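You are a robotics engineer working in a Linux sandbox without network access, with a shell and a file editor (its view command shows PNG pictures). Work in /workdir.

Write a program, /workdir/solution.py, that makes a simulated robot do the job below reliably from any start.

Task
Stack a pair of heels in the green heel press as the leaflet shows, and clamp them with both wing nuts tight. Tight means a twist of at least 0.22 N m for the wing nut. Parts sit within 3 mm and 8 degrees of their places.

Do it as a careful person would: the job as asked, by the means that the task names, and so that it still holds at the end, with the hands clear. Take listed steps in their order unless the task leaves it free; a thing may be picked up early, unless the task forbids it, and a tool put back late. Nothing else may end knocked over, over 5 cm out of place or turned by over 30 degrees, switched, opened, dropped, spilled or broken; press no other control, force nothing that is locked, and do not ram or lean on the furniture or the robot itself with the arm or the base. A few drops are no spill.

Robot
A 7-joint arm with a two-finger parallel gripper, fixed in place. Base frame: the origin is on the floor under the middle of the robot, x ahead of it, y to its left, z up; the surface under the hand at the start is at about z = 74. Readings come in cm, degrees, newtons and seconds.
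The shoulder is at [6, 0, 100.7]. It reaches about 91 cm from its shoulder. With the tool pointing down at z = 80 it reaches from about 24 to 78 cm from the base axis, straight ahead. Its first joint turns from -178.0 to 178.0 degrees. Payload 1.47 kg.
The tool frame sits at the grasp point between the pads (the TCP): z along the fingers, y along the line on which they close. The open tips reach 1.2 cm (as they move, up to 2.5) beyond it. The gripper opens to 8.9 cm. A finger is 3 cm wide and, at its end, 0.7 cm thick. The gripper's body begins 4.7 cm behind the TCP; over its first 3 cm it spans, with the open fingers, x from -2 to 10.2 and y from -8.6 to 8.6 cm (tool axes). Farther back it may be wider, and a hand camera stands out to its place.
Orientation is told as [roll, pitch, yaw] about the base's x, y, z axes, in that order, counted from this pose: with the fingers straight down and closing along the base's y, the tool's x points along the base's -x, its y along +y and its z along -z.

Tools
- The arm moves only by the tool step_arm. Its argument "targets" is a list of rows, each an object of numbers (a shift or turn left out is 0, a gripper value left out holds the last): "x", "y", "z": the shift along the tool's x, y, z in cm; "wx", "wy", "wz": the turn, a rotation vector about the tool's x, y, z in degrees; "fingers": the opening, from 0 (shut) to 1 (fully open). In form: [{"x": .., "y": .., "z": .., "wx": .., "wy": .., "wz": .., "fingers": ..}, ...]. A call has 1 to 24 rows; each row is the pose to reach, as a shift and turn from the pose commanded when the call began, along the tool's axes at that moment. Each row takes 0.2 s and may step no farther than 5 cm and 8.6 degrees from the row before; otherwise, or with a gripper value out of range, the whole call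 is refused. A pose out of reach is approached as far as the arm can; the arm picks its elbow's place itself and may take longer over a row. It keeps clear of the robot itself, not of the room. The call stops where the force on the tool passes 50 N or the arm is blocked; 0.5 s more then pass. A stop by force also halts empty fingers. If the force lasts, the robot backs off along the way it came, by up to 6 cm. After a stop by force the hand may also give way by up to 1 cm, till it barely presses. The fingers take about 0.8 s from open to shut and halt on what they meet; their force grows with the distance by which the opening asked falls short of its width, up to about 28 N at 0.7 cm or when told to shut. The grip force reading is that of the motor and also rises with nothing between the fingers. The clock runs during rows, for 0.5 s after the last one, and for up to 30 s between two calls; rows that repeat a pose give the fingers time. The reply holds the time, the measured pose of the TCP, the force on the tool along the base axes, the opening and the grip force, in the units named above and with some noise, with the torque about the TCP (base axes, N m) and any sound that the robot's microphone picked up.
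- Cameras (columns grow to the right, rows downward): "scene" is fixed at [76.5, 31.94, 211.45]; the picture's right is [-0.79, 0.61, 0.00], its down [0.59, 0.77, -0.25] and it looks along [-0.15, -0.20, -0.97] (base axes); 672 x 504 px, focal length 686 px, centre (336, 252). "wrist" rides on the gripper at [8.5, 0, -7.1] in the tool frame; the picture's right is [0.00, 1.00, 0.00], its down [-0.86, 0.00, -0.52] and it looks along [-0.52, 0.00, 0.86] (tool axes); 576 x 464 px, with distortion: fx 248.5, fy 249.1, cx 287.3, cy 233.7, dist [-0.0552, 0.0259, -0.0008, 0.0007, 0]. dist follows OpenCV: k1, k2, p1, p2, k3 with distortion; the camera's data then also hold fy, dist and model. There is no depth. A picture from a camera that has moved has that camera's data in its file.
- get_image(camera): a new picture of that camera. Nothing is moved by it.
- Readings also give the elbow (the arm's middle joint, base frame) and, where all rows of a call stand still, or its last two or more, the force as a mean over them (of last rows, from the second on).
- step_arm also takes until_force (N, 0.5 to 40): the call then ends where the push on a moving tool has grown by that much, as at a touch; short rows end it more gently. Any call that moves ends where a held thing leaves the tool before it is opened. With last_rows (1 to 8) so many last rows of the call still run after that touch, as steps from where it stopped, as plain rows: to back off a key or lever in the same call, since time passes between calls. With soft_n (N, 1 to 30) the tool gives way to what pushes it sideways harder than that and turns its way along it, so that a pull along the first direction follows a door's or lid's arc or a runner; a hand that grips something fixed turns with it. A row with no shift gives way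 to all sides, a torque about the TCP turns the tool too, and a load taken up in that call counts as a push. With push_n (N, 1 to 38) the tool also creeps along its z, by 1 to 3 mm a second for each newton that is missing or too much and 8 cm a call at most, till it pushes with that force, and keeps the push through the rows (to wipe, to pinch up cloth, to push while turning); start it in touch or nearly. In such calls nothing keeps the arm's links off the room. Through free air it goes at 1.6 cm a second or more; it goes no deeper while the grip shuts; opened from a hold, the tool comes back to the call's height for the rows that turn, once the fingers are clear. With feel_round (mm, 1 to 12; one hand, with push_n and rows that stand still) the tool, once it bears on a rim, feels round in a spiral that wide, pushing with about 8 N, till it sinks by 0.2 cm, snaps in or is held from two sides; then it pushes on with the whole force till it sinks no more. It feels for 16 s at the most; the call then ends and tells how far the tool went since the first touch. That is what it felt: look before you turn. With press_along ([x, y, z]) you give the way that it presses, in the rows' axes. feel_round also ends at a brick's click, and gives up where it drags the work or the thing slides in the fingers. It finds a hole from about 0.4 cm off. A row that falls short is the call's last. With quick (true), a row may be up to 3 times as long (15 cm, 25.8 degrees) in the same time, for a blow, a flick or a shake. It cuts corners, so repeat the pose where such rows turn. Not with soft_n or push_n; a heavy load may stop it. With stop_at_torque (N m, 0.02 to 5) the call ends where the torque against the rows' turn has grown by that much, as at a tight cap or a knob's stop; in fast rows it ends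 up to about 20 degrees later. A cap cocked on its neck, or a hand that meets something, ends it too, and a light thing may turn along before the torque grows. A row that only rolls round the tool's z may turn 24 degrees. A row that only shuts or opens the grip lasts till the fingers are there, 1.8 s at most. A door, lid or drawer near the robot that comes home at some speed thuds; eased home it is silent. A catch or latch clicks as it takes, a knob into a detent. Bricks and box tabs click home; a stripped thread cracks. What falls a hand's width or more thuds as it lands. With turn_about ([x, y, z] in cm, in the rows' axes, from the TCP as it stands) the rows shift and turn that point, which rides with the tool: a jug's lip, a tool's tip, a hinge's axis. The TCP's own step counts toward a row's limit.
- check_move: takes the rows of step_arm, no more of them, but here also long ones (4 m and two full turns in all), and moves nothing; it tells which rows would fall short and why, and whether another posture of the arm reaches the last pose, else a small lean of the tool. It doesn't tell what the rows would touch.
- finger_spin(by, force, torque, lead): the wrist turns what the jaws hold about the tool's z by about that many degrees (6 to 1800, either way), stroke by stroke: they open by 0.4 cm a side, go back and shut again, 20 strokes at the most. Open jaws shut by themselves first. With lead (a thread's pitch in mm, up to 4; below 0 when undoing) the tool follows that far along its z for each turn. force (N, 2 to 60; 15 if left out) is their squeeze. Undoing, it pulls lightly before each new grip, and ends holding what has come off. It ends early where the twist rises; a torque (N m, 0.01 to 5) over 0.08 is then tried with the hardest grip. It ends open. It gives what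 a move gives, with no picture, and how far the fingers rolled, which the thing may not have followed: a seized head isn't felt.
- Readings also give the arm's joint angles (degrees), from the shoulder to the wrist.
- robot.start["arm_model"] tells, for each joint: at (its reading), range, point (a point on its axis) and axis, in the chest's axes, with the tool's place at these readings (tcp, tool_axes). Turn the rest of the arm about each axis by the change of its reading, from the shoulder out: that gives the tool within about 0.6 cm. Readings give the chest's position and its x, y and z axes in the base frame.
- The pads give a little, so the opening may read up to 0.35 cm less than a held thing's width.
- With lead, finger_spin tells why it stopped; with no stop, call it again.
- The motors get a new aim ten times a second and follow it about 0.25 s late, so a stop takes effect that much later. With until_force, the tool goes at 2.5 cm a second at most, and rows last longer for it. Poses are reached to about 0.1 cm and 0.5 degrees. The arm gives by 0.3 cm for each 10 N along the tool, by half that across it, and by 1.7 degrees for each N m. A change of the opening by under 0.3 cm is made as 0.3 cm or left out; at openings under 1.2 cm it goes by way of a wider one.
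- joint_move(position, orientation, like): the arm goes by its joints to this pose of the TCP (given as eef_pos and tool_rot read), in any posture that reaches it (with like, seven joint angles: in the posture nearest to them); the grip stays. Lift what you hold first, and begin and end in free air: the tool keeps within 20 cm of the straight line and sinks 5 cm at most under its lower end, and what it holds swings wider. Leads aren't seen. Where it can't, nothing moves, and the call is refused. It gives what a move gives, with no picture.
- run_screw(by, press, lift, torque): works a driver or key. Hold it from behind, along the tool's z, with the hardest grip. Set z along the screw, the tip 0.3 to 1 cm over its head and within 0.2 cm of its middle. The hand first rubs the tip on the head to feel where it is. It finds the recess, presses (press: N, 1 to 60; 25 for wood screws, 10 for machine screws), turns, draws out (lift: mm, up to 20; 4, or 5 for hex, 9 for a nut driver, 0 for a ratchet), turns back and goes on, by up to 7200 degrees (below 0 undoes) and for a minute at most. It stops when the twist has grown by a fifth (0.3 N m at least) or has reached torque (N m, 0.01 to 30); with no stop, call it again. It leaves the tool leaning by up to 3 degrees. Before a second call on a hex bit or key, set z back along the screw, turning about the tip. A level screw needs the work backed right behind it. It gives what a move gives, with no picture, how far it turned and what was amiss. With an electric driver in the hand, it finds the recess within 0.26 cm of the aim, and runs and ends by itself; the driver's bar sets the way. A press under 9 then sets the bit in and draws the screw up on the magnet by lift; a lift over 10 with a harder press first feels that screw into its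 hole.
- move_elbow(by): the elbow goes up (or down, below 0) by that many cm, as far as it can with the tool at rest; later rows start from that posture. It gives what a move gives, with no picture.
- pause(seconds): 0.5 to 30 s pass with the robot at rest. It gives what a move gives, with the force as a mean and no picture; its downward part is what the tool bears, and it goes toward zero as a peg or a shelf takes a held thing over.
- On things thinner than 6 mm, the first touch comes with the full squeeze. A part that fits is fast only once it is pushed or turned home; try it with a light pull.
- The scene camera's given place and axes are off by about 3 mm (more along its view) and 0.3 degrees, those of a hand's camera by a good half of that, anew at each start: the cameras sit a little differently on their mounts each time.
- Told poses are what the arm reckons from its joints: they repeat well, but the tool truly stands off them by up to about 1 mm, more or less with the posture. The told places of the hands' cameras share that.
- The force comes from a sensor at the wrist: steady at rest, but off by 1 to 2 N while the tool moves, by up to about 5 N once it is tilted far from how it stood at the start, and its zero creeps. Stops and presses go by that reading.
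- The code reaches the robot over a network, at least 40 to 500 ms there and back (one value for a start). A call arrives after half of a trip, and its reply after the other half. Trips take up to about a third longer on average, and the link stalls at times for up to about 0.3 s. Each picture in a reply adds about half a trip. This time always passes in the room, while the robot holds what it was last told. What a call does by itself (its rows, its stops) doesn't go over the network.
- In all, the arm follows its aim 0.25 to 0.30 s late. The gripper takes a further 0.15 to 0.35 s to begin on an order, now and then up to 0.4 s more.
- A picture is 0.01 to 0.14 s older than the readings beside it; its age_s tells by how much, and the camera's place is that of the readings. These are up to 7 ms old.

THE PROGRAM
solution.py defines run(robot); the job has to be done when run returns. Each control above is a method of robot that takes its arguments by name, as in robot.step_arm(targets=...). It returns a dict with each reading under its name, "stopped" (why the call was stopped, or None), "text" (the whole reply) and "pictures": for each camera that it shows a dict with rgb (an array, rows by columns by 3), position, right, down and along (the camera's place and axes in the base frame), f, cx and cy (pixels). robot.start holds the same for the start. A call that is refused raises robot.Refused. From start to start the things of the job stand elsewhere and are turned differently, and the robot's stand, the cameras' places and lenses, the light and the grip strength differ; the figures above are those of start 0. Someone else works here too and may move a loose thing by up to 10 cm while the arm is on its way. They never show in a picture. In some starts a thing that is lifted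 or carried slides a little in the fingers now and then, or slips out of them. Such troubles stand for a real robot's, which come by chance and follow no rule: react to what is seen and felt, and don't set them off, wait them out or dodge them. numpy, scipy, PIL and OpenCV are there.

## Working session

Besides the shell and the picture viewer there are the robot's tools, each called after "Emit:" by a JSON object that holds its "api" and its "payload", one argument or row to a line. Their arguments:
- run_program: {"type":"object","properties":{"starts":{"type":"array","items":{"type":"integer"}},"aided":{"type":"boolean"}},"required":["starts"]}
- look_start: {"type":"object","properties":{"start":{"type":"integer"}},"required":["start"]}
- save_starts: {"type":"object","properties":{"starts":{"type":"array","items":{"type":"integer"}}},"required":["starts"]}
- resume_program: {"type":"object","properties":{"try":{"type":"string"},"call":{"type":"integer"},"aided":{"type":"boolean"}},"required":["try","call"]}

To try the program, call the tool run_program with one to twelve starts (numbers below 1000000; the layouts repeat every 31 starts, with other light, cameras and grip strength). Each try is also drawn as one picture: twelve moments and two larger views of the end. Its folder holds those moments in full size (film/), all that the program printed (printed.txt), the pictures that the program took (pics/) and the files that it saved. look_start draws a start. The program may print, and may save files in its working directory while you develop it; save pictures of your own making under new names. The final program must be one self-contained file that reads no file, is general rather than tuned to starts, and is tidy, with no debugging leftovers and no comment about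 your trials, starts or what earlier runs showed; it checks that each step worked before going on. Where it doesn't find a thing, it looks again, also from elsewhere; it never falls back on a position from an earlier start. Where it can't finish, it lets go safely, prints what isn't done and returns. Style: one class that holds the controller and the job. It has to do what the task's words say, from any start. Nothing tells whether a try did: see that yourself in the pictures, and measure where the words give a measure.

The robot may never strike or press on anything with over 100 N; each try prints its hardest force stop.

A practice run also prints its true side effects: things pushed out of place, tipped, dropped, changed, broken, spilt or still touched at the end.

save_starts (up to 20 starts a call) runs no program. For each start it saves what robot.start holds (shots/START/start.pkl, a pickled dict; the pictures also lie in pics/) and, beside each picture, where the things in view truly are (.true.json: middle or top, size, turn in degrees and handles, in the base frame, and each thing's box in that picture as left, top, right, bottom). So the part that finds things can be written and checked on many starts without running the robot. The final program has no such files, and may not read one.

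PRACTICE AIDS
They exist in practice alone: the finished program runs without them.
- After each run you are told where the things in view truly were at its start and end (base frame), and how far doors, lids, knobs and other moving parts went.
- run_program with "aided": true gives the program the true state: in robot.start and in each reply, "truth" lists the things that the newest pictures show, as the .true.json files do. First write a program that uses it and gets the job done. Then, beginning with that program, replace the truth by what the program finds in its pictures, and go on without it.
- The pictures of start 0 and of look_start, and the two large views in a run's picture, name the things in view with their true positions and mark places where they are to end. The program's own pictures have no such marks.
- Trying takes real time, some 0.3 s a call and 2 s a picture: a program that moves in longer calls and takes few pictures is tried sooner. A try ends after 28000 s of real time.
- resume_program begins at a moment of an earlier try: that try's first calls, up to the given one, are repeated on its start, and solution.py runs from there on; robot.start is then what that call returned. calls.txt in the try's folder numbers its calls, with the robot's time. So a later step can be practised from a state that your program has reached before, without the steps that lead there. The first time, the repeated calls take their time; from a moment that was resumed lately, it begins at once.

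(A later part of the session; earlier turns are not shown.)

```bash
cd /workdir && cat src/f_job.py
```

```text
# -------------------------------------------------------------------------------- job

MAP_CELL, MAP_HALF = 0.5, 100
SURVEY_PLACES = ((17, 8), (17, -15), (-17, -15), (-17, 8))
FARTHER_PLACES = ((0, 9), (0, -14), (-27, 20), (27, 20), (28, -5), (-32, -3), (0, -30),
                  (-26, -28), (24, -28))


class Mishap(Exception):
    """A step that did not work."""


class HeelPressJob:
    def __init__(self, robot):
        self.robot = robot
        self.mount = np.eye(4)
        self.press = self.rack = self.held = None
        self.leaflets, self.loose, self.stacked, self.bad_grasps = [], [], [], []
        self.bare = np.zeros((int(2 * MAP_HALF / MAP_CELL) + 1,) * 2, np.int8)
        self.note(robot.start)

    # ---- controller

    def note(self, reply):
        """Take over the readings of a reply; tell why its call was stopped, if it was."""
        axes = Rotation.from_euler("xyz", reply["tool_rot"], degrees=True).as_matrix()
        self.tool = frame(axes, reply["eef_pos"]) @ TOOL_DOWN
        self.joints = np.array(reply["joint angles"], float)
        self.opening = reply["grip_width"]
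        self.force = np.array(reply["wrist_force"], float)
        self.torque = np.array(reply["wrist_torque"], float)
        if self.held is not None and self.opening < self.held.width * 0.6 - 0.2:
            kind, self.held = self.held.kind, None
            raise Mishap(f"the {kind} slipped out of the fingers")
        return reply["stopped"]

    def run_rows(self, steps, opening=None, **options):
        """Go through shifts and turns, given in the tool's own axes, in one call."""
        rows = [dict(zip(("x", "y", "z", "wx", "wy", "wz"), map(float, step))) for step in steps]
        if opening is not None:
            for row in rows:
                row["fingers"] = float(np.clip(opening / FULL_OPENING, 0, 1))
        return self.note(self.robot.step_arm(targets=rows, **options))

    def glide(self, goal, step=2.0, **options):
        """Move straight to a tool pose; tell why it stopped short, if it did."""
        while True:
            way = untwist(inverse(self.tool) @ goal)
            count = int(max(np.linalg.norm(way[:3]) / step, np.linalg.norm(way[3:]) / 7)) + 1
            shares = np.minimum(np.arange(1, min(count + 1, 24) + 1) / count, 1)
            stopped = self.run_rows(shares[:, None] * way, **options)
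            if stopped or count <= 24:
                return stopped

    def lower(self, height, step, force):
        """Bring the tool straight down to a height; tell whether it met something first."""
        return bool(self.glide(raised(self.tool, height - self.tool[2, 3]), step,
                               until_force=force))

    def rise(self, height):
        self.glide(raised(self.tool, height), 1.5)

    def set_fingers(self, opening):
        self.run_rows(np.zeros((1, 6)), opening)

    def move_joints(self, joints):
        goal = forward(joints)[0]
        angles = Rotation.from_matrix((goal @ TOOL_DOWN)[:3, :3]).as_euler("xyz", degrees=True)
        if self.note(self.robot.joint_move(position=goal[:3, 3].tolist(),
                                           orientation=angles.tolist(), like=joints.tolist())):
            raise Mishap("the arm was stopped on its way")

    def obstacles(self, without=()):
        """All that is known to stand on the bench, and the robot's own column."""
        solids = [solid(prism(circle(SHOULDER[:2], 8.0), BENCH_Z, SHOULDER[2] + 8))]
        if self.press is None:
            return bundle([solid(prism(rectangle(200, 200), BENCH_Z, BENCH_Z + 28))])
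        solids += solids_of(PRESS, self.press)
        if self.rack is not None:
            solids += solids_of(RACK, self.rack)
        for card in self.leaflets:
            solids += solids_of(LEAFLET, card)
            solids.append(solid(carry(card, box((-40, 40), (20, 60), (0, 100)))))
        for part in self.loose + self.stacked:
            if not any(part is other for other in without):
                solids += solids_of(part.kind, part.pose)
        return bundle(solids)

    def clearance(self, joints, obstacles):
        """The least gap round the arm, the fingers and what they hold, in a posture."""
        points = finger_probes(self.opening)
        if self.held is not None:
            points = np.r_[points, carry(self.held.grip, body_points(self.held.kind))]
        points = carry(forward(joints)[0], points)
        return min(gaps(points, obstacles).min(), points[:, 2].min() - BENCH_Z,
                   arm_gap(joints, obstacles) + 0.5)

    def route(self, goal):
        """Postures that lead to a goal posture clear of everything, or None."""
        obstacles = self.obstacles()
        ends = [self.clearance(joints, obstacles) for joints in (self.joints, goal)]

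        def clear(first, last, margin):
            count = int(abs(last - first).max() / 2.5) + 3
            return all(self.clearance(joints, obstacles) > margin
                       for joints in np.linspace(first, last, count)[1:-1])

        def ways_up(joints, margin):
            tool = forward(joints)[0]
            inward = unit((SHOULDER - tool[:3, 3]) * (1, 1, 0))
            ways = [(0, [])]
            for height, pull in product((4, 8, 14, 22, 30), (0, 0.4)):
                via = posture(shift(*(height * (UP + pull * inward))) @ tool, joints)
                if (via is not None and abs(via - joints).max() < 70 and ways[-1][0] < height
                        and clear(joints, via, min(margin - 0.3, 1.5))):
                    ways.append((height, [via]))
            return ways

        if clear(self.joints, goal, min(min(ends) - 0.1, 2.0)) and min(ends) > 1:
            return [goal]
        pairs = product(ways_up(self.joints, ends[0]), ways_up(goal, ends[1]))
        for (_, out), (_, back) in sorted(pairs, key=lambda pair: pair[0][0] + pair[1][0]):
            if clear(([self.joints] + out)[-1], (back + [goal])[0], 1.8):
                return out + back + [goal]
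        return None

    def travel(self, goal):
        """Go to a posture by a clear route."""
        route = self.route(goal)
        if route is None:
            raise Mishap("there is no clear way for the arm")
        for joints in route:
            self.move_joints(joints)

    # ---- looking

    def picture(self):
        reply = self.robot.get_image(camera="wrist")
        return make_view(reply["pictures"]["wrist"], self.mount, self.tool, self.opening)

    def scene_picture(self):
        return make_view(self.robot.get_image(camera="scene")["pictures"]["scene"])

    def aim_camera(self, target, distance, yaws=range(0, 360, 30), leans=(31, 15, 45, 0)):
        """Bring the wrist camera to look at a point; tell whether that could be done."""
        obstacles, options = self.obstacles(), []
        for yaw, lean in product(yaws, leans):
            tool = hand(yaw, lean)
            tool[:3, 3] = target - carry(tool, CAMERA_AT + distance * CAMERA_LOOK)
            joints = posture(tool)
            if joints is not None and self.clearance(joints, obstacles) > 2.5:
                options.append((strain(joints) + 0.3 * abs(joints - self.joints).max()
                                + 3 * abs(lean - leans[0]), joints))
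        for _, joints in sorted(options, key=lambda option: option[0])[:5]:
            if self.route(joints) is not None:
                self.travel(joints)
                return True
        return False

    def find_press(self):
        """Find the press and the leaflets; then calibrate the wrist camera on the press."""
        views = [make_view(self.robot.start["pictures"]["scene"]),
                 make_view(self.robot.start["pictures"]["wrist"], None, self.tool, self.opening)]
        elsewhere = [(45, 0), (35, -35), (35, 35), (0, -45), (0, 45)]
        while self.press is None:
            for guess in [pose for view in views for _, pose in spot_press(view)][:4]:
                if self.aim_camera(guess[:3, 3], 46):
                    views = [self.scene_picture(), self.picture()]
                    self.press = confirm_press(views[1], guess)
                if self.press is not None:
                    break
            else:
                if not elsewhere:
                    raise Mishap("the heel press was not found")
                self.aim_camera(np.r_[elsewhere.pop(0), BENCH_Z], 50)
                views = [self.scene_picture(), self.picture()]
        self.leaflets = spot_leaflets(views, self.press)
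        plate, close = carry(self.press, (0, 0, PLATE_TOP)), []
        for yaw in heading(self.press) + np.array([0, 90, 180, 270]):
            if self.aim_camera(plate, 20, (yaw - 20, yaw, yaw + 20), (15, 0, 31)):
                close.append(self.picture())
        self.press = fit(views[1:] + close, PRESS, self.press, (0.5, 0.5, 0.15, 0, 0, 1),
                         reaches=(7, 5, 4, 3, 2.5, 2, 2),
                         mount_spread=(0.2, 0.2, 0.25, 0.2, 0.2, 0.2))
        self.mount = inverse(views[1].told) @ views[1].eye
        for view in views[1:] + close:
            self.observe(view)

    def observe(self, view=None):
        """Bring what is known of the loose parts up to date with a wrist picture."""
        view = view or self.picture()
        centre = on_level(view, view.centre, BENCH_Z)
        half = min(view.eye[2, 3] - BENCH_Z + 6, 34)
        covered = [(LEAFLET, card) for card in self.leaflets] + [(PRESS, self.press)]
        covered += [(part.kind, part.pose) for part in self.stacked]
        if self.held is not None:
            covered.append((self.held.kind, self.tool @ self.held.grip))
        for kind, pose in covered:
            hide_thing(view, kind, pose)
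        rest = copy(view)
        for kind, bottoms in ((CAUL, (0, RACK_TOP)), (BAR, (RACK_TOP, 0))):
            if self.needed(kind):
                self.merge(view, [kind], spot_bars(view, kind, centre, half,
                                                   BENCH_Z + np.array(bottoms)))
        for part in self.parts(CAUL) + self.parts(BAR):
            hide_thing(rest, part.kind, part.pose)
        kinds = [kind for kind in LAYERS if self.needed(kind)]
        if kinds:
            self.merge(rest, kinds, spot_layers(rest, centre, half, BENCH_Z))
        self.merge(rest, [NUT], spot_nuts(rest, centre, half, BENCH_Z))
        self.find_rack(rest)
        self.map_bench(copy(rest), centre, half)

    def parts(self, kind):
        return [part for part in self.loose if part.kind == kind]

    def needed(self, kind):
        """How many parts of a kind should still be lying about."""
        taken = self.stacked + [self.held] * (self.held is not None)
        return WANTED[kind] - sum(part.kind == kind for part in taken)

    def merge(self, view, kinds, found):
        """Update the loose parts of some kinds with their sightings in one picture."""
        for kind in kinds:
            fresh = [part for part in found if part.kind == kind]
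            for old in self.parts(kind):
                agree, seen = support(view, kind, old.pose)
                new = next((part for part in fresh if apart(part.pose, old.pose) < 2), None)
                if new is not None:
                    fresh = [part for part in fresh if part is not new]
                    vars(old).update(vars(better_of(old, new)))
                elif seen > 0.7 and agree < 0.3 and not lingers(view, old):
                    self.forget(old)
            for new in fresh:
                known = self.parts(kind)
                if len(known) >= self.needed(kind) > 0:
                    old = min(known, key=lambda part: apart(part.pose, new.pose))
                    if new.trust < min(old.trust, 0.7):
                        continue
                    self.forget(old)
                self.loose.append(new)

    def forget(self, part):
        self.loose = [other for other in self.loose if other is not part]

    def find_rack(self, view):
        """Follow the rest that the bar lies on."""
        guesses = [] if self.rack is None else [self.rack]
        for bar in self.parts(BAR):
            under = shift(*bar.pose[:2, 3], BENCH_Z) @ turn(Z, heading(bar.pose))
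            guesses += sorted((under @ shift(y=side * RACK_AHEAD) for side in (-1, 1)),
                              key=lambda pose: apart(pose, self.press))
        if self.rack is None and guesses:
            self.rack = guesses[0]
        rated = []
        for guess in guesses:
            pose = fit([view], RACK, guess, (0.3, 0.3, 0, 0, 0, 1.5))
            agree, seen = support(view, RACK, pose)
            if agree > 0.55 and seen > 0.3:
                rated.append((agree * seen, pose))
        if rated:
            self.rack = max(rated, key=lambda entry: entry[0])[1]

    def map_bench(self, view, centre, half):
        """Mark where a picture shows bare bench (1) and where something unknown (-1)."""
        for part in self.loose:
            hide_thing(view, part.kind, part.pose, 0.5)
        if self.rack is not None:
            hide_thing(view, RACK, self.rack, 0.5)
        middle = np.round(centre[:2] / MAP_CELL) * MAP_CELL
        tones, seen, points = plan_view(view, np.r_[middle, BENCH_Z], half, MAP_CELL)
        bare = looks_bare(tones, seen)
        seen &= (abs(points[..., :2]) < MAP_HALF).all(2)
        self.bare[self.map_cells(points[seen])] = np.where(bare[seen], 1, -1)

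    @staticmethod
    def map_cells(points):
        cells = np.round((points[..., :2].clip(-MAP_HALF, MAP_HALF) + MAP_HALF) / MAP_CELL)
        return cells[..., 1].astype(int), cells[..., 0].astype(int)

    def look_at(self, point, distance=30):
        if self.aim_camera(point, distance):
            self.observe()

    def survey(self):
        for place in SURVEY_PLACES:
            self.look_at(carry(self.press, (*place, 0)), 32)

    def search(self, kind):
        """Look from more places, and under the caul, until all parts of a kind are known."""
        def done():
            return len(self.parts(kind)) >= self.needed(kind)

        for caul in [] if done() else self.parts(CAUL):
            if caul.pose[2, 3] > BENCH_Z + 0.2:
                self.move_away(caul)
        for place in FARTHER_PLACES + SURVEY_PLACES:
            if not done():
                self.look_at(carry(self.press, (*place, 0)), 26)

    # ---- picking up and setting down

    def seats(self, kind):
        """The poses in which the next part of a kind may end."""
        taken = [part.pose for part in self.stacked if part.kind == kind]
        height = PLATE_TOP + LAYER_THICKNESS * (LAYERS.index(kind) if kind in LAYERS else 5)
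        if kind in LAYERS:
            seats = [self.press @ shift(x, HEEL_Y, height) for x in (-HEEL_X, HEEL_X)]
        elif kind == NUT:
            seats = [self.press @ shift(x, 0, STUD_TOP) for x in (-STUD_X, STUD_X)]
        else:
            height += MODELS[CAUL].thickness * (kind == BAR)
            seats = [self.press @ shift(z=height) @ turn(Z, yaw) for yaw in (0, 180)]
        return [seat for seat in seats if all(apart(seat, pose) > 2 for pose in taken)]

    def best_seat(self, kind, grip, span, obstacles):
        """The seat that is easiest to reach with a grip, with its posture and cost; or None."""
        options = []
        for seat in self.seats(kind):
            tool = seat @ inverse(grip)
            joints = working_posture(tool, obstacles, entry_height(kind, seat, self.press) + 2)
            if joints is not None and finger_gap(raised(tool, 0.5), span + 1.2, obstacles) > 0.2:
                cost = 0.1 * strain(joints) + 3 * max(0, 2 - arm_gap(joints, obstacles))
                options.append(SimpleNamespace(pose=seat, joints=joints, cost=cost))
        return min(options, key=lambda option: option.cost, default=None)

    def best_grasp(self, kind, pose, obstacles, only_final=False):
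        """The best grasp that fits in among the obstacles, or None."""
        if gaps(carry(pose, body_points(kind)) + (0, 0, 0.5), obstacles).min() < -0.5:
            return None
        best = None
        for grasp in sorted(grasps_for(kind, pose), key=lambda g: g.cost + 40 * (not g.final)):
            cost = grasp.cost + 40 * (not grasp.final)
            if (best is not None and cost >= best.cost) or (only_final and not grasp.final):
                break
            for spare in (1.5, 1.1, 0.7):
                grasp.opening = min(grasp.span + spare, FULL_OPENING)
                gap = min(finger_gap(grasp.tool, grasp.opening, obstacles),
                          finger_gap(grasp.tool, grasp.span, obstacles))
                if gap > 0.2 + 0.2 * spare:
                    break
            joints = working_posture(grasp.tool, obstacles) if gap > 0.15 else None
            if joints is None:
                continue
            fingers = carry(grasp.tool, finger_probes(grasp.opening))
            unknown = self.bare[self.map_cells(fingers[fingers[:, 2] < BENCH_Z + 4.5])] < 0
            cost += (10 * (1.5 - spare) + 25 * max(0, 0.6 - gap) + 0.1 * strain(joints)
                     + min(2 * unknown.sum(), 30)
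                     + 50 * sum(alike(grasp.tool, tool) for tool in self.bad_grasps))
            if grasp.final and kind != NUT:
                seat = self.best_seat(kind, inverse(grasp.tool) @ pose, grasp.span, obstacles)
                grasp.final = seat is not None
                cost += seat.cost if grasp.final else 40
            if (best is None or cost < best.cost) and (grasp.final or not only_final):
                best, grasp.cost, grasp.joints = grasp, cost, joints
        return best

    def plan_for(self, part, *without):
        return self.best_grasp(part.kind, part.pose, self.obstacles((part,) + without))

    def pick(self, part):
        """Take up a part, after a last look at it from just above."""
        for _ in range(4):
            grasp = self.plan_for(part)
            if grasp is None:
                raise Mishap(f"the {part.kind} cannot be got at")
            hover = raised(grasp.tool, HOVER)
            if not alike(self.tool, hover):
                self.travel(posture(hover, grasp.joints))
                self.observe()
                if not any(part is other for other in self.loose):
                    raise Mishap(f"the {part.kind} is no longer where it was")
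                continue
            return self.close_on(part, grasp)
        raise Mishap(f"the {part.kind} was not made out well enough")

    def close_on(self, part, grasp):
        self.glide(raised(grasp.tool, 3.5), opening=grasp.opening)
        self.set_fingers(grasp.opening)
        lowest = carry(grasp.tool, finger_probes(grasp.span))[:, 2].min() - BENCH_Z
        swing = (tip_reach(grasp.span - 0.2) - tip_reach(self.opening)) * -grasp.tool[2, 2]
        height = grasp.tool[2, 3]
        self.bad_grasps.append(grasp.tool)
        blocked = self.glide(raised(grasp.tool, 0.3), 0.4, until_force=4)
        if not blocked and lowest < 0.4 and part.kind not in (CAUL, BAR):
            if self.lower(height - lowest - swing - 0.5, 0.12, 4):
                height = self.tool[2, 3] + swing + lowest
            blocked = height > grasp.tool[2, 3] + 0.4
        if blocked:
            raise Mishap(f"the fingers met something beside the {part.kind}")
        self.glide(raised(grasp.tool, height - grasp.tool[2, 3]))
        self.set_fingers(0)
        if not 0.5 * grasp.span < self.opening < grasp.span + 0.8:
            self.set_fingers(grasp.opening + 0.5)
            raise Mishap(f"the fingers missed the {part.kind}")
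        self.forget(part)
        self.held = SimpleNamespace(kind=part.kind, width=self.opening, final=grasp.final,
                                    grip=inverse(grasp.tool) @ part.pose)
        self.rise(4.5)
        self.check_grip()
        self.bad_grasps.pop()

    def check_grip(self):
        """See how the part sits in the fingers; tell how far it has shifted since last seen."""
        held, view = self.held, self.picture()
        pose, agree = fit_in_hand(view, held.kind, self.tool, held.grip)
        if agree < 0.45:
            held.final = False
            return 0.0
        before, held.grip = held.grip, inverse(self.tool) @ pose
        points = body_points(held.kind)
        return np.linalg.norm(carry(held.grip, points) - carry(before, points), axis=1).max()

    def resting_places(self, margin):
        """Poses on bare bench, `margin` clear of all else, for the held part; nearest first."""
        kind, obstacles = self.held.kind, self.obstacles()
        room = cv2.distanceTransform((self.bare > 0).astype(np.uint8), cv2.DIST_L2, 3) * MAP_CELL
        places = box(np.arange(-70, 80, 2.5), np.arange(-70, 70, 2.5), (BENCH_Z,))
        reach = np.linalg.norm((places - SHOULDER)[:, :2], axis=1)
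        keep = (reach > 28) & (reach < 67) & (room[self.map_cells(places)] > 2)
        places, reach = places[keep], reach[keep]
        effort = (np.linalg.norm((places - self.tool[:3, 3])[:, :2], axis=1) + abs(reach - 48)
                  + 0.5 * np.linalg.norm(places - self.press[:3, 3], axis=1))
        options = []
        for rest in NUT_RESTS if kind == NUT else [turn(Z, yaw) for yaw in range(0, 360, 15)]:
            for rest in (rest, rest @ turn(Z, 180)) if kind == NUT else (rest,):
                tool = rest @ inverse(self.held.grip)
                drop = max(0, 0.05 - carry(tool, finger_probes(self.opening))[:, 2].min())
                if tool[2, 2] > -0.4 or drop > 0.7:
                    continue
                points = places[:, None] + carry(rest, body_points(kind)[::3]) * (1, 1, 0)
                fits = np.nonzero(room[self.map_cells(points)].min(1) > 0.7)[0]
                cost = (effort + 30 * drop + 500 * (kind == NUT and tilt(rest) > 45)
                        + 0.05 * np.linalg.norm(untwist(inverse(self.tool) @ tool)[3:]))
                options += [(cost[i], raised(shift(*places[i]) @ rest, drop), drop) for i in fits]
        for _, pose, drop in sorted(options, key=lambda option: option[0]):
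            footprint = level(carry(pose, body_points(kind))[:, :2], BENCH_Z - 3)
            if gaps(footprint, obstacles).min() > margin:
                yield pose, drop

    def set_down(self):
        """Lay the held part where it is out of the way and can be taken up properly."""
        kind, obstacles = self.held.kind, self.obstacles()
        for margin, choosy in ((3.0, True), (1.2, True), (1.0, False)):
            for pose, drop in islice(self.resting_places(margin), 1500):
                tool = pose @ inverse(self.held.grip)
                if finger_gap(tool, self.opening + 1.6, obstacles) < 0.6:
                    continue
                joints = working_posture(tool, obstacles, 4)
                pose = raised(pose, -drop)
                if joints is None or strain(joints) > 90 and choosy:
                    continue
                if choosy and self.best_grasp(kind, pose, obstacles, True) is None:
                    continue
                above = posture(raised(tool, 4), joints)
                if self.route(above) is not None:
                    return self.release_at(pose, tool, above)
        raise Mishap(f"there is no free place for the {kind}")

    def release_at(self, pose, tool, above):
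        self.travel(above)
        if not self.glide(raised(tool, 0.7), 0.5, until_force=4):
            self.lower(tool[2, 3] - 1.0, 0.12, 4)
        kind = self.held.kind
        self.let_go(1.6)
        self.loose.append(SimpleNamespace(kind=kind, pose=pose, views=[], trust=0.1))
        self.rise(HOVER)
        self.observe()

    def let_go(self, spare):
        self.held = None
        self.set_fingers(self.opening + spare)

    def move_away(self, part, depth=0):
        """Set a part down elsewhere and look at the place where it lay."""
        place = part.pose[:3, 3].copy()
        self.take(part, depth)
        self.set_down()
        self.look_at(place, 26)

    def take(self, part, depth=0):
        """Pick up a part, first moving away a neighbour that blocks it."""
        if self.plan_for(part) is None and depth < 2:
            near = sorted((other for other in self.loose if other is not part
                           and apart(other.pose, part.pose) < 17),
                          key=lambda other: apart(other.pose, part.pose) + 20 * (other.kind == BAR))
            for other in near:
                if self.plan_for(part, other) is not None:
                    self.move_away(other, depth + 1)
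                    break
        self.pick(part)

    def fetch(self, kind):
        """Take up the part of a kind that is easiest to get."""
        if not self.parts(kind):
            self.search(kind)
        if not self.parts(kind):
            raise Mishap(f"no {kind} was found")
        plans = [(self.plan_for(part), part) for part in self.parts(kind)]
        self.take(min(plans, key=lambda plan: plan[0].cost if plan[0] else 1e3)[1])

    # ---- mounting

    def line_up(self, seat, height):
        """Hold the part level above its seat, as it is seen to sit in the fingers now."""
        for _ in range(3):
            self.glide(raised(seat, height) @ inverse(self.held.grip))
            if self.check_grip() < 0.15:
                break

    def thread_on(self, seat):
        """Bring the held part down over its pins or studs; tell whether it is home."""
        kind = self.held.kind
        entry = entry_height(kind, seat.pose, self.press)
        self.travel(posture(raised(seat.pose, entry + 2) @ inverse(self.held.grip), seat.joints))
        self.line_up(seat.pose, entry + 0.8)
        for offset in SEARCH_OFFSETS:
            if not self.held.final:
                return False
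            tool = shift(*offset) @ seat.pose @ inverse(self.held.grip)
            self.glide(raised(tool, entry + 0.35))
            if not self.glide(raised(tool, entry - 0.7), 0.08, until_force=3):
                break
            self.rise(0.8)
            self.line_up(seat.pose, entry + 0.8)
        else:
            return False
        if not self.glide(raised(tool, 0.4), 0.35, until_force=14):
            self.lower(tool[2, 3] - 0.6, 0.1, 9)
        return self.tool[2, 3] < tool[2, 3] + 0.6

    def stack(self, kind):
        """One go at getting a flat part onto the press."""
        self.fetch(kind)
        seat = self.best_seat(kind, self.held.grip, self.opening, self.obstacles())
        if not (self.held.final and seat is not None and self.thread_on(seat)):
            return self.put_aside()
        self.let_go(1.3)
        self.stacked.append(SimpleNamespace(kind=kind, pose=seat.pose))
        self.rise(HOVER)
        view = self.picture()
        pose = fit([view], kind, seat.pose, (0.1, 0.1, 0.3, 0, 0, 2))
        if support(view, kind, pose)[0] < 0.4 or colour_gap(face_tones(view, kind, pose), kind) > 4:
            self.stacked.pop()
            raise Mishap(f"the {kind} is not on the press")

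    def put_aside(self):
        if self.held is not None:
            self.clear_press()
            self.set_down()

    def clear_press(self):
        """Rise until fingers and part are above the pins and studs, if they are among them."""
        if apart(self.tool, self.press) < 16:
            lowest = self.tool[2, 3] - 3
            self.rise(max(self.press[2, 3] + STUD_TOP + 1.5 - lowest, 0.5))

    # ---- the whole job

    def install(self, kind):
        """Keep at it until all parts of a kind are in place."""
        setbacks = 0
        for _ in range(14):
            if not self.needed(kind) and self.held is None:
                return
            try:
                self.screw_on() if kind == NUT else self.stack(kind)
            except Mishap as mishap:
                print(f"Trying again: {mishap}.")
                self.recover()
        raise Mishap(f"the {kind} could not be put in place")

    def recover(self):
        self.rise(5)
        self.put_aside()
        self.observe()

    def run(self):
        self.find_press()
        self.survey()
        for kind in LAYERS:
            self.search(kind)
        for kind in WANTED:
            if kind != NUT:
                self.install(kind)


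def run(robot):
    HeelPressJob(robot).run()
```

```bash
cd /workdir && cat src/c_vision.py src/d_finding.py
```

```text
# ----------------------------------------------------------------------------- vision

TO_TONES = np.array([[1 / 3, 1, 0], [1 / 3, -1, 1], [1 / 3, 0, -1]], np.float32)


def make_view(picture, mount=None, tool=None, opening=None):
    """A picture with its camera. For the wrist camera the gripper's own image is masked.

    `tones` holds the logarithms of brightness, of red over green and of green over blue,
    each counted from that of the bench.
    """
    rgb = np.asarray(picture["rgb"], np.float32)
    axes = np.c_[picture["right"], picture["down"], picture["along"]]
    told = frame(Rotation.from_matrix(axes).as_matrix(), picture["position"])
    view = SimpleNamespace(
        rgb=rgb, tones=np.log(rgb + 8) @ TO_TONES, told=told, tool=tool,
        eye=told if mount is None else told @ mount,
        focal=np.array([picture["f"], picture.get("fy") or picture["f"]]),
        centre=np.array([picture["cx"], picture["cy"]]),
        lens=np.zeros(5) if picture.get("dist") is None else np.array(picture["dist"]),
        usable=np.zeros(rgb.shape[:2], np.uint8))
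    view.usable[2:-2, 2:-2] = 1
    if tool is not None:
        view.usable[int(project(view, carry(tool, [2.0, 0, -4.7]))[1]) - 22:] = 0
        for piece in finger_pieces(opening):
            hide(view, carry(tool, piece))
    view.tones -= bench_tones(view)
    return view


def bench_tones(view):
    """The usual tones of the wooden bench in a picture."""
    tones = cv2.blur(view.tones, (5, 5))[::4, ::4][view.usable[::4, ::4] > 0]
    usual = np.array([np.median(tones[:, 0]), 0.15, 0.27])
    for spread, share in ((0.13, 75), (0.09, 75), (0.06, 50), (0.05, 50)):
        wooden = (abs(tones - usual) < (0.45 if share == 50 else 2, spread, spread)).all(1)
        if wooden.sum() > 50:
            usual = np.r_[np.percentile(tones[wooden, 0], share), np.median(tones[wooden, 1:], 0)]
    return usual.astype(np.float32)


def project(view, points):
    local = (points - view.eye[:3, 3]) @ view.eye[:3, :3]
    depth = np.maximum(local[..., 2], 0.5)
    x, y = np.clip(local[..., 0] / depth, -3, 3), np.clip(local[..., 1] / depth, -3, 3)
    k1, k2, p1, p2, k3 = view.lens
    r2 = x * x + y * y
    gain = 1 + r2 * (k1 + r2 * (k2 + r2 * k3))
    bent = np.stack([x * gain + 2 * p1 * x * y + p2 * (r2 + 2 * x * x),
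                     y * gain + p1 * (r2 + 2 * y * y) + 2 * p2 * x * y], -1)
    return bent * view.focal + view.centre


def hide(view, points):
    """Mark the image of a convex body as not to be used."""
    if len(points) <= 12:
        points = np.linspace(points[None], points[:, None], 9).reshape(-1, 3)
    local = carry(inverse(view.eye), points)
    points = points[np.linalg.norm(local[:, :2], axis=1) < 2.8 * local[:, 2]]
    if len(points) > 2:
        hull = cv2.convexHull(project(view, points).round().astype(np.int32))
        cv2.fillConvexPoly(view.usable, hull, 0)
        cv2.polylines(view.usable, [hull], True, 0, 5)


def hide_thing(view, kind, pose, margin=0.0):
    for piece in MODELS[kind].pieces:
        points = carry(pose, piece)
        hide(view, points + margin * unit((points - points.mean(0)) * (1, 1, 0)))


def copy(view):
    """The same view with a mask of its own."""
    return SimpleNamespace(**{**vars(view), "usable": view.usable.copy()})


def sample(image, pixels, how=cv2.INTER_LINEAR):
    """Image values at an array of pixel positions; zero outside the image."""
    pixels = np.asarray(pixels, np.float32)
    rows = pixels.reshape(-1, pixels.shape[-2], 2)
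    return cv2.remap(image, rows, None, how).reshape(pixels.shape[:-1] + image.shape[2:])


def in_sight(view, points):
    return sample(view.usable, project(view, points), cv2.INTER_NEAREST) > 0


def plan_view(view, centre, half, cell):
    """The picture as seen from straight above, on the level plane through `centre`."""
    count = int(round(half / cell))
    steps = np.arange(-count, count + 1) * cell
    points = np.asarray(centre) + np.stack(np.broadcast_arrays(steps, steps[:, None], 0.0), -1)
    pixels = project(view, points)
    per_cell = cell * view.focal[0] / (view.eye[2, 3] - centre[2])
    tones = cv2.GaussianBlur(view.tones, (0, 0), max(0.4 * per_cell, 0.4))
    return sample(tones, pixels), sample(view.usable, pixels, cv2.INTER_NEAREST) > 0, points


def silhouette(pieces, eye):
    """Samples along the outline of a group of convex pieces, as seen from `eye`."""
    ahead = unit(-eye)
    side = unit(np.cross(ahead, UP + (0.13, 0.07, 0)))
    axes = np.c_[side, np.cross(side, ahead), ahead]

    def flatten(points):
        local = (points - eye) @ axes
        return local[:, :2] / local[:, 2:] * np.linalg.norm(eye)

    hulls = [ConvexHull(flatten(piece)) for piece in pieces]
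    rims = []
    for piece, hull in zip(pieces, hulls):
        rim = trace(piece[hull.vertices], 0.15, facing=-ahead)
        for other in hulls:
            if other is not hull:
                depth = flatten(rim[:, :3]) @ other.equations[:, :2].T + other.equations[:, 2]
                rim = rim[depth.max(1) > 0.06]
        rims.append(rim)
    return np.concatenate(rims)


def visible_edges(view, kind, pose):
    """The edge samples of a thing that face the camera, in the thing's own frame."""
    model = MODELS[kind]
    eye = carry(inverse(pose), view.eye[:3, 3])
    facing = (unit(eye - model.edges[:, :3]) * model.edges[:, 6:9]).sum(1)
    if kind == NUT:
        return np.r_[silhouette(model.pieces, eye), model.edges[facing > 0.55]]
    return model.edges[facing > 0.1]


def find_edges(view, points, tangents, styles, reach):
    """Search across each predicted edge: its pixel normal, the offset found and the contrast."""
    pixels = project(view, points)
    along = unit(project(view, points + 0.02 * tangents) - pixels)
    normals = np.c_[-along[:, 1], along[:, 0]]
    steps = np.arange(-np.ceil(reach) - 2, np.ceil(reach) + 2.1, 0.5)
    lines = pixels[:, None] + steps[:, None] * normals[:, None]
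    colours = sum(sample(view.rgb, lines + k * along[:, None]) for k in (-0.8, 0, 0.8)) / 3
    scale = colours.mean((1, 2))[:, None] + 25
    rise = colours[:, 5:-3] - colours[:, 3:-5]
    grey = colours.mean(2)
    contrast = np.sqrt(rise.mean(2) ** 2 + 6 * rise.var(2))
    contrast = np.where(styles[:, None] == HOLE, rise.mean(2), contrast)
    ridge = grey[:, 4:-4] - (grey[:, :-8] + grey[:, 8:]) / 2
    contrast = np.where(styles[:, None] == LINE, ridge, contrast) / scale
    steps = steps[4:-4]
    before, here, after = contrast[:, :-2], contrast[:, 1:-1], contrast[:, 2:]
    peaks = np.where((here >= before) & (here > after), np.maximum(here, 0), 0)
    best = (np.sqrt(peaks) * np.exp(-(steps[1:-1] / reach) ** 2)).argmax(1)
    pick = np.arange(len(best)), best
    bulge = np.minimum(before[pick] + after[pick] - 2 * here[pick], -1e-9)
    offsets = steps[1:-1][best] + np.clip(0.25 * (before[pick] - after[pick]) / bulge, -0.3, 0.3)
    return normals, offsets, peaks[pick]


def measure_edges(view, kind, pose, reach):
    """Edge points in sight, their offsets, contrasts, pixels per cm of shift and styles."""
    edges = visible_edges(view, kind, pose)
    edges = edges[in_sight(view, carry(pose, edges[:, :3]))] if len(edges) else edges
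    if len(edges) < 8:
        return None
    points = carry(pose, edges[:, :3])
    normals, offsets, contrast = find_edges(view, points, edges[:, 3:6] @ pose[:3, :3].T,
                                            edges[:, 9], reach)
    moved = project(view, points[:, None] + 0.01 * np.eye(3)) - project(view, points)[:, None]
    return points, offsets, contrast, np.einsum("nij,nj->ni", moved, normals) * 100, edges[:, 9]


def fit(views, kind, pose, spread, axes=np.eye(3), reaches=(5, 3.5, 2.5, 2, 2), mount_spread=None):
    """Move a thing's pose until its edges lie on those in the pictures.

    `spread` tells how far each shift and turn, along `axes`, may be off beforehand.
    With `mount_spread` the camera's place on the wrist is fitted too and set in the views.
    """
    spreads = np.r_[spread, np.zeros(6) if mount_spread is None else mount_spread] + 1e-5
    values = np.zeros(12)
    pivot = frame(axes, pose[:3, 3])
    if mount_spread is not None:
        values[6:] = untwist(inverse(views[0].told) @ views[0].eye)
    current = pose
    for reach in reaches:
        rows, offsets, weights = [], [], []
        for view in views:
            measured = measure_edges(view, kind, current, reach)
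            if measured is None:
                continue
            points, offset, contrast, slope, _ = measured
            about_thing = np.radians(np.cross(points - current[:3, 3], slope))
            about_eye = np.radians(np.cross(points - view.eye[:3, 3], slope))
            rows.append(np.c_[slope @ axes, about_thing @ axes,
                              -slope @ view.eye[:3, :3], -about_eye @ view.eye[:3, :3]])
            offsets.append(offset)
            weights.append(contrast ** 2 / (contrast ** 2 + 0.06 ** 2))
        if not rows:
            break
        rows, offsets, weights = map(np.concatenate, (rows, offsets, weights))
        step = np.zeros(12)
        for tolerance in (reach, reach / 2, reach / 4, reach / 5):
            trust = weights / (1 + ((offsets - rows @ step) / tolerance) ** 2) ** 2
            step = np.linalg.solve((rows.T * trust) @ rows + np.diag(spreads ** -2),
                                   (rows.T * trust) @ offsets - values / spreads ** 2)
        values += step
        current = pivot @ twist(values[:6]) @ inverse(pivot) @ pose
        if mount_spread is not None:
            for view in views:
                view.eye = view.told @ twist(values[6:])
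    return current


def support(view, kind, pose, style=None):
    """The share of a thing's edges in sight that the picture bears out, and the share in sight."""
    measured = measure_edges(view, kind, pose, 2.5)
    if measured is None:
        return 0.0, 0.0
    _, offsets, contrast, _, styles = measured
    agree = np.clip(contrast / 0.05 - 0.3, 0, 1) * np.exp(-offsets ** 2)
    all_styles = visible_edges(view, kind, pose)[:, 9]
    if style is not None:
        agree, all_styles = agree[styles == style], all_styles[all_styles == style]
    return agree.sum() / max(len(agree), 1), len(agree) / max(len(all_styles), 1)


def edge_field(tones, seen):
    """For twelve directions, how clearly an edge runs that way at each cell of a plan view."""
    tones = tones * np.array([1, 1.6, 1.6], np.float32)
    dx, dy = (cv2.Sobel(tones, cv2.CV_32F, *order, scale=0.125) for order in ((1, 0), (0, 1)))
    xx, yy, xy = (dx * dx).sum(2), (dy * dy).sum(2), (dx * dy).sum(2)
    gain = cv2.erode(seen.astype(np.uint8), np.ones((3, 3))) / (xx + yy + np.float32(0.05 ** 2))
    return [((yy - xx) * np.float32(np.cos(angle)) - xy * np.float32(2 * np.sin(angle))) * gain
            for angle in np.radians(np.arange(0, 360, 30))]


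def sweep(field, cell, outlines, margin):
    """Slide outlines (points and tangents) over an edge field: best score and outline per cell."""
    size = field[0].shape[0] - 2 * margin
    best, which = np.full((size, size), -1, np.float32), np.zeros((size, size), int)
    for index, (points, tangents) in enumerate(outlines):
        cells = np.clip(np.round(points[:, :2] / cell).astype(int), -margin, margin) + margin
        ways = np.round(np.degrees(np.arctan2(tangents[:, 1], tangents[:, 0])) / 15).astype(int)
        total = np.zeros((size, size), np.float32)
        for (column, row), way in zip(cells.tolist(), (ways % 12).tolist()):
            total += field[way][row:row + size, column:column + size]
        total /= len(cells)
        which[total > best] = index
        best = np.maximum(best, total)
    return best, which


def summits(score, least, spacing, count):
    """Rows and columns of the highest local maxima of a score map."""
    top = cv2.dilate(score, np.ones((2 * spacing + 1,) * 2))
    rows, columns = np.nonzero((score >= top) & (score > least))
    return [(rows[i], columns[i]) for i in np.argsort(-score[rows, columns])[:count]]


# ---------------------------------------------------------------------------- finding

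def ramp(values, zero, one):
    return np.clip((values - zero) / (one - zero), 0, 1)


def spot_press(view):
    """Likely poses of the press, best first: green patches of its size and shape."""
    cell = 0.5
    tones, seen, points = plan_view(view, (30, 0, BENCH_Z + PLATE_TOP), 80, cell)
    green = ramp(tones[..., 1], -0.19, -0.29) * ramp(tones[..., 2], -0.38, -0.3)
    green = np.where(seen, green, 0).astype(np.float32)
    middle = (len(green) - 1) / 2
    best, best_yaw = np.zeros_like(green), np.zeros_like(green)
    for yaw in range(0, 180, 3):
        aligned = cv2.getRotationMatrix2D((middle, middle), yaw, 1)
        turned = cv2.warpAffine(green, aligned, green.shape)
        inner, outer = (cv2.boxFilter(turned, -1, size, normalize=False)
                        for size in ((51, 19), (59, 27)))
        score = cv2.warpAffine((2 * inner - outer) / (51 * 19), aligned, green.shape,
                               flags=cv2.WARP_INVERSE_MAP | cv2.INTER_LINEAR)
        best_yaw[score > best] = yaw
        best = np.maximum(best, score)
    return [(best[at], shift(*points[at][:2], BENCH_Z) @ turn(Z, best_yaw[at]))
            for at in summits(best, 0.25, 20, 3)]


def confirm_press(view, guess):
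    """The press's pose, the right way round, if its white heel outlines show near the guess."""
    poses = [fit([view], PRESS, guess @ shift(x, y) @ turn(Z, yaw), (1, 1, 0.05, 0, 0, 3),
                 reaches=(7, 5, 3.5, 2.5, 2))
             for x, y, yaw in product((0, -1, 1), (0, -1, 1), (0, 180))]
    best = max(poses, key=lambda pose: support(view, PRESS, pose)[0])
    return best if support(view, PRESS, best)[0] > 0.5 else None


def spot_leaflets(views, press):
    """Poses of the cards that stand behind the press: paper within an outline, none round it."""
    lower = np.linspace(-19, 19, 12)[:, None] * (1, 0, 0) + (0, 0, 0.7)
    slope = np.array([0, 0.5, 0.866])
    side = np.linspace(1, 16, 8)[:, None] * slope + (21, 0, 0.7)
    rims = [(lower, 0.9 * slope), (side, (-0.9, 0, 0)), (side * (-1, 1, 1), (0.9, 0, 0))]
    places = box(np.arange(-80, 30, 0.75), np.arange(9, 30, 0.75), (0,))
    papers = [(ramp(tones[..., 2], -0.1, -0.18) * ramp(tones[..., 0], -0.9, -0.6))
              for tones in (cv2.GaussianBlur(view.tones, (0, 0), 1.2) for view in views)]
    rated = []
    for yaw in range(-9, 10, 3):
        score = np.zeros(len(places))
        for rim, inward in rims:
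            total = count = 0
            inner, outer = (carry(press, places[:, None] + carry(turn(Z, yaw), points))
                            for points in (rim + inward, rim - inward))
            for view, paper in zip(views, papers):
                inner_at, outer_at = project(view, inner), project(view, outer)
                seen = sample(view.usable, inner_at) * sample(view.usable, outer_at)
                total += (seen * (sample(paper, inner_at) - sample(paper, outer_at))).sum(1)
                count += seen.sum(1, dtype=float)
            score += total / (count + 3)
        rated += [(score[i], press @ shift(*places[i]) @ turn(Z, yaw))
                  for i in np.nonzero(score > 0.8)[0]]
    found = []
    for score, pose in sorted(rated, key=lambda entry: -entry[0]):
        if all(apart(pose, other) > 41 for other in found):
            found.append(fit(views, LEAFLET, pose, (0.7, 0.7, 0.2, 0, 0, 2)))
    return found


def outline_places(view, kinds, centre, half, height, yaws, cell, least, count):
    """Poses at which the top face of one of the kinds, at that height, matches the edges."""
    margin = int(max(np.linalg.norm(MODELS[kind].outline, axis=1).max() for kind in kinds) / cell)
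    tones, seen, points = plan_view(view, (*centre[:2], height), half + (margin + 1) * cell, cell)
    tried = list(product(kinds, yaws))
    outlines = [(carry(turn(Z, yaw), MODELS[kind].top[::2, :3]),
                 carry(turn(Z, yaw), MODELS[kind].top[::2, 3:6])) for kind, yaw in tried]
    score, which = sweep(edge_field(tones, seen), cell, outlines, margin + 1)
    places = []
    for row, column in summits(score, least, int(1.5 / cell), count):
        kind, yaw = tried[which[row, column]]
        x, y, _ = points[row + margin + 1, column + margin + 1]
        places.append(shift(x, y, height - MODELS[kind].thickness) @ turn(Z, yaw))
    return places


def face_tones(view, kind, pose):
    """The tones of a flat part's top face, its brightness counted from the bench round it."""
    model = MODELS[kind]
    rim = model.top[:, :3]
    inward = np.cross(UP, model.top[:, 3:6])
    face = carry(pose, np.r_[rim + 0.45 * inward, rim + 0.8 * inward])
    ring = carry(pose, np.r_[rim - 1.6 * inward, rim - 2.6 * inward, rim - 3.6 * inward])
    face, ring = (sample(view.tones, project(view, points))[in_sight(view, points)]
                  for points in (face, ring))
    if len(face) < 10:
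        return np.full(3, 9.0)
    bench = ring[(abs(ring[:, 1:]) < 0.09).all(1), 0]
    return np.median(face, 0) - (np.median(bench) if len(bench) > 10 else 0, 0, 0)


def colour_gap(tones, kind):
    return np.linalg.norm((tones - MODELS[kind].colour) / (0.35, 0.12, 0.13))


def sighting(view, kind, pose):
    """A part as one picture shows it; `trust` tells how well, and how much of it, is seen."""
    agree, seen = support(view, kind, pose)
    if kind == NUT:
        sound = agree > 0.45 and brass_overlap(view, pose) > 0.55
    else:
        holes, holes_seen = support(view, kind, pose, HOLE)
        sound = (agree > (0.55 if kind in LAYERS else 0.68) and holes > 0.35 and holes_seen > 0.4
                 and colour_gap(face_tones(view, kind, pose), kind) < 2.4)
    return SimpleNamespace(kind=kind, pose=pose, views=[view], agree=agree, seen=seen,
                           trust=agree * seen if sound and seen > 0.5 else 0.0)


def settle_flat(views, kind, pose):
    """Fit a flat part as lying level, or as propped up on something if that fits clearly better."""
    reaches = (6, 5, 3.5, 2.5, 2, 2)
    flat = fit(views, kind, pose, (0.5, 0.5, 0.05, 0, 0, 8), reaches=reaches)
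    propped = fit(views, kind, flat, (0.5, 0.5, 0.7, 4, 6, 3), flat[:3, :3], reaches)
    gain = np.mean([support(v, kind, propped)[0] - support(v, kind, flat)[0] for v in views])
    return propped if gain > (0.02 if kind == CAUL else 0.1) else flat


def spot_bars(view, kind, centre, half, bottoms):
    found = [sighting(view, kind, settle_flat([view], kind, pose)) for bottom in bottoms
             for pose in outline_places(view, [kind], centre, half, bottom + MODELS[kind].thickness,
                                        range(0, 180, 2), 0.25, 0.35, 3)
             if colour_gap(face_tones(view, kind, pose), kind) < 3]
    return sorted((part for part in found if part.trust), key=lambda part: -part.trust)[:1]


def spot_layers(view, centre, half, bottom):
    found = []
    for pose in outline_places(view, LAYERS, centre, half, bottom + LAYER_THICKNESS,
                               range(0, 360, 15), 0.2, 0.38, 25):
        tones = face_tones(view, LAYERS[-1], pose)
        kind = min(LAYERS, key=lambda kind: colour_gap(tones, kind))
        if colour_gap(tones, kind) < 2.6 and all(apart(pose, part.pose) > 3 for part in found):
            part = sighting(view, kind, settle_flat([view], kind, pose))
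            if part.trust:
                found.append(part)
    return found


def brass(view):
    """How much each pixel looks like brass."""
    if not hasattr(view, "brass"):
        _, red, yellow = np.moveaxis(cv2.GaussianBlur(view.tones, (0, 0), 0.7), 2, 0)
        likeness = ramp(yellow - 0.9 * red, 0.17, 0.3) * ramp(yellow, 0.15, 0.3)
        view.brass = cv2.morphologyEx(likeness, cv2.MORPH_CLOSE, np.ones((3, 3)))
    return view.brass * view.usable


def nut_image(view, pose, corner, size):
    image = np.zeros((size, size), np.uint8)
    for piece in MODELS[NUT].pieces:
        pixels = (project(view, carry(pose, piece)) - corner) * 16
        cv2.fillConvexPoly(image, cv2.convexHull(pixels.astype(np.int32)), 1, shift=4)
    return image


def nut_window(view, pose):
    """Corner and size of a square of the picture round a nut."""
    middle = carry(pose, (0, 0, 1.1))
    half = int(3.6 * view.focal[0] / ((middle - view.eye[:3, 3]) @ view.eye[:3, 2]).clip(5))
    return project(view, middle).round() - half, 2 * half + 1


def cut_out(image, corner, size):
    return cv2.warpAffine(image, np.c_[np.eye(2), -corner], (size, size))


def brass_overlap(view, pose):
    window = nut_window(view, pose)
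    drawn = nut_image(view, pose, *window) * cut_out(view.usable, *window)
    seen = cut_out(brass(view), *window)
    return (drawn * seen).sum() / max(np.maximum(drawn, seen).sum(), 1)


def on_level(view, pixel, height):
    """The point at a given height that shows at a pixel."""
    ray = cv2.undistortPoints(np.array([[(pixel - view.centre) / view.focal]]), np.eye(3),
                              view.lens)[0, 0]
    ray = view.eye[:3, :3] @ np.r_[ray, 1]
    return view.eye[:3, 3] + ray * (height - view.eye[2, 3]) / min(ray[2], -1e-3)


NUT_RESTS = ([turn(Z, yaw) for yaw in range(0, 180, 15)]
             + [turn(Z, yaw) @ shift(0, 1.1, HUB_RADIUS) @ turn(X, 90) @ turn(Z, roll)
                for yaw in range(0, 360, 15) for roll in (-17, 0, 17)])


def settle_nut(views, pose):
    if tilt(pose) < 45:
        return fit(views, NUT, pose, (0.3, 0.3, 0.05, 0, 0, 10))
    return fit(views, NUT, pose, (0.3, 0.05, 0.3, 1, 10, 10),
               np.c_[unit(np.cross(UP, pose[:3, 2])), UP, unit(pose[:3, 2] * (1, 1, 0))])


def spot_nuts(view, centre, half, bottom):
    _, _, stats, middles = cv2.connectedComponentsWithStats((brass(view) > 0.5).astype(np.uint8))
    found = []
    for area, middle in zip(stats[1:, cv2.CC_STAT_AREA], middles[1:]):
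        x, y, _ = point = on_level(view, middle, bottom + 1)
        size = area * ((point - view.eye[:3, 3]) @ view.eye[:3, 2] / view.focal[0]) ** 2
        if not 1.8 < size < 14 or abs(point[:2] - centre[:2]).max() > half:
            continue
        rated = []
        for rest in NUT_RESTS:
            pose = shift(x, y, bottom) @ rest
            corner, width = nut_window(view, pose)
            drawn = np.argwhere(nut_image(view, pose, corner, width)).mean(0)[::-1] + corner
            pose = shift(*(point - on_level(view, drawn, bottom + 1))) @ pose
            rated.append((brass_overlap(view, pose), pose))
        part = sighting(view, NUT, settle_nut([view], max(rated, key=lambda entry: entry[0])[1]))
        if part.trust and all(apart(part.pose, other.pose) > 2 for other in found):
            found.append(part)
    return found


def sharpness(part):
    """How good a sighting is: much of the part seen, and from near by."""
    if not part.views:
        return 0.0
    return part.trust / np.linalg.norm(part.views[-1].eye[:3, 3] - part.pose[:3, 3])


def better_of(old, new):
    """What to believe of a part that is sighted again near its known place."""
    view = new.views[-1]
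    if old.kind in (CAUL, BAR) and old.views:
        views = old.views[-2:] + [view]
        both = sighting(view, old.kind, settle_flat(views, old.kind, max(old, new, key=sharpness).pose))
        if both.trust and both.agree > new.agree - 0.15:
            both.trust, both.views = max(old.trust, new.trust), views
            return both
    return new if sharpness(new) > 0.8 * sharpness(old) or apart(old.pose, new.pose) > 0.8 else old


def lingers(view, part):
    """Whether a part's colour still shows at its known place."""
    if part.kind == NUT:
        return brass_overlap(view, part.pose) > 0.3
    return colour_gap(face_tones(view, part.kind, part.pose), part.kind) < 1.1


def looks_bare(tones, seen):
    """The cells of a plan view that have the bench's colour and no sharp edge."""
    slope = np.hypot(*(cv2.Sobel(tones[..., 0], cv2.CV_32F, *order, scale=0.125)
                       for order in ((1, 0), (0, 1))))
    odd = ((abs(tones[..., 1:]) > 0.085).any(2) | (slope > 0.11)) & seen
    odd = cv2.morphologyEx(odd.astype(np.uint8), cv2.MORPH_CLOSE, np.ones((3, 3)))
    return cv2.morphologyEx(odd, cv2.MORPH_OPEN, np.ones((3, 3))) == 0


def fit_in_hand(view, kind, tool, grip):
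    """The pose of a held part and how well the picture bears it out."""
    pads = tool @ shift(z=1.9)
    best = 0.0, tool @ grip
    for slide, sink, swing in sorted(product((0, -0.6, 0.6), (0, 0.6, -0.6), (0, -18, 18)),
                                     key=np.count_nonzero):
        guess = pads @ shift(slide, 0, sink) @ turn(Y, swing) @ inverse(pads) @ tool @ grip
        pose = fit([view], kind, guess, (0.4, 0.2, 0.15, 2, 4, 5), tool[:3, :3],
                   (12, 9, 6, 4, 3, 2.5, 2))
        agree, seen = support(view, kind, pose)
        if agree > best[0] and seen > 0.2:
            best = agree, pose
        if best[0] > 0.7:
            break
    return best[1], best[0]
```

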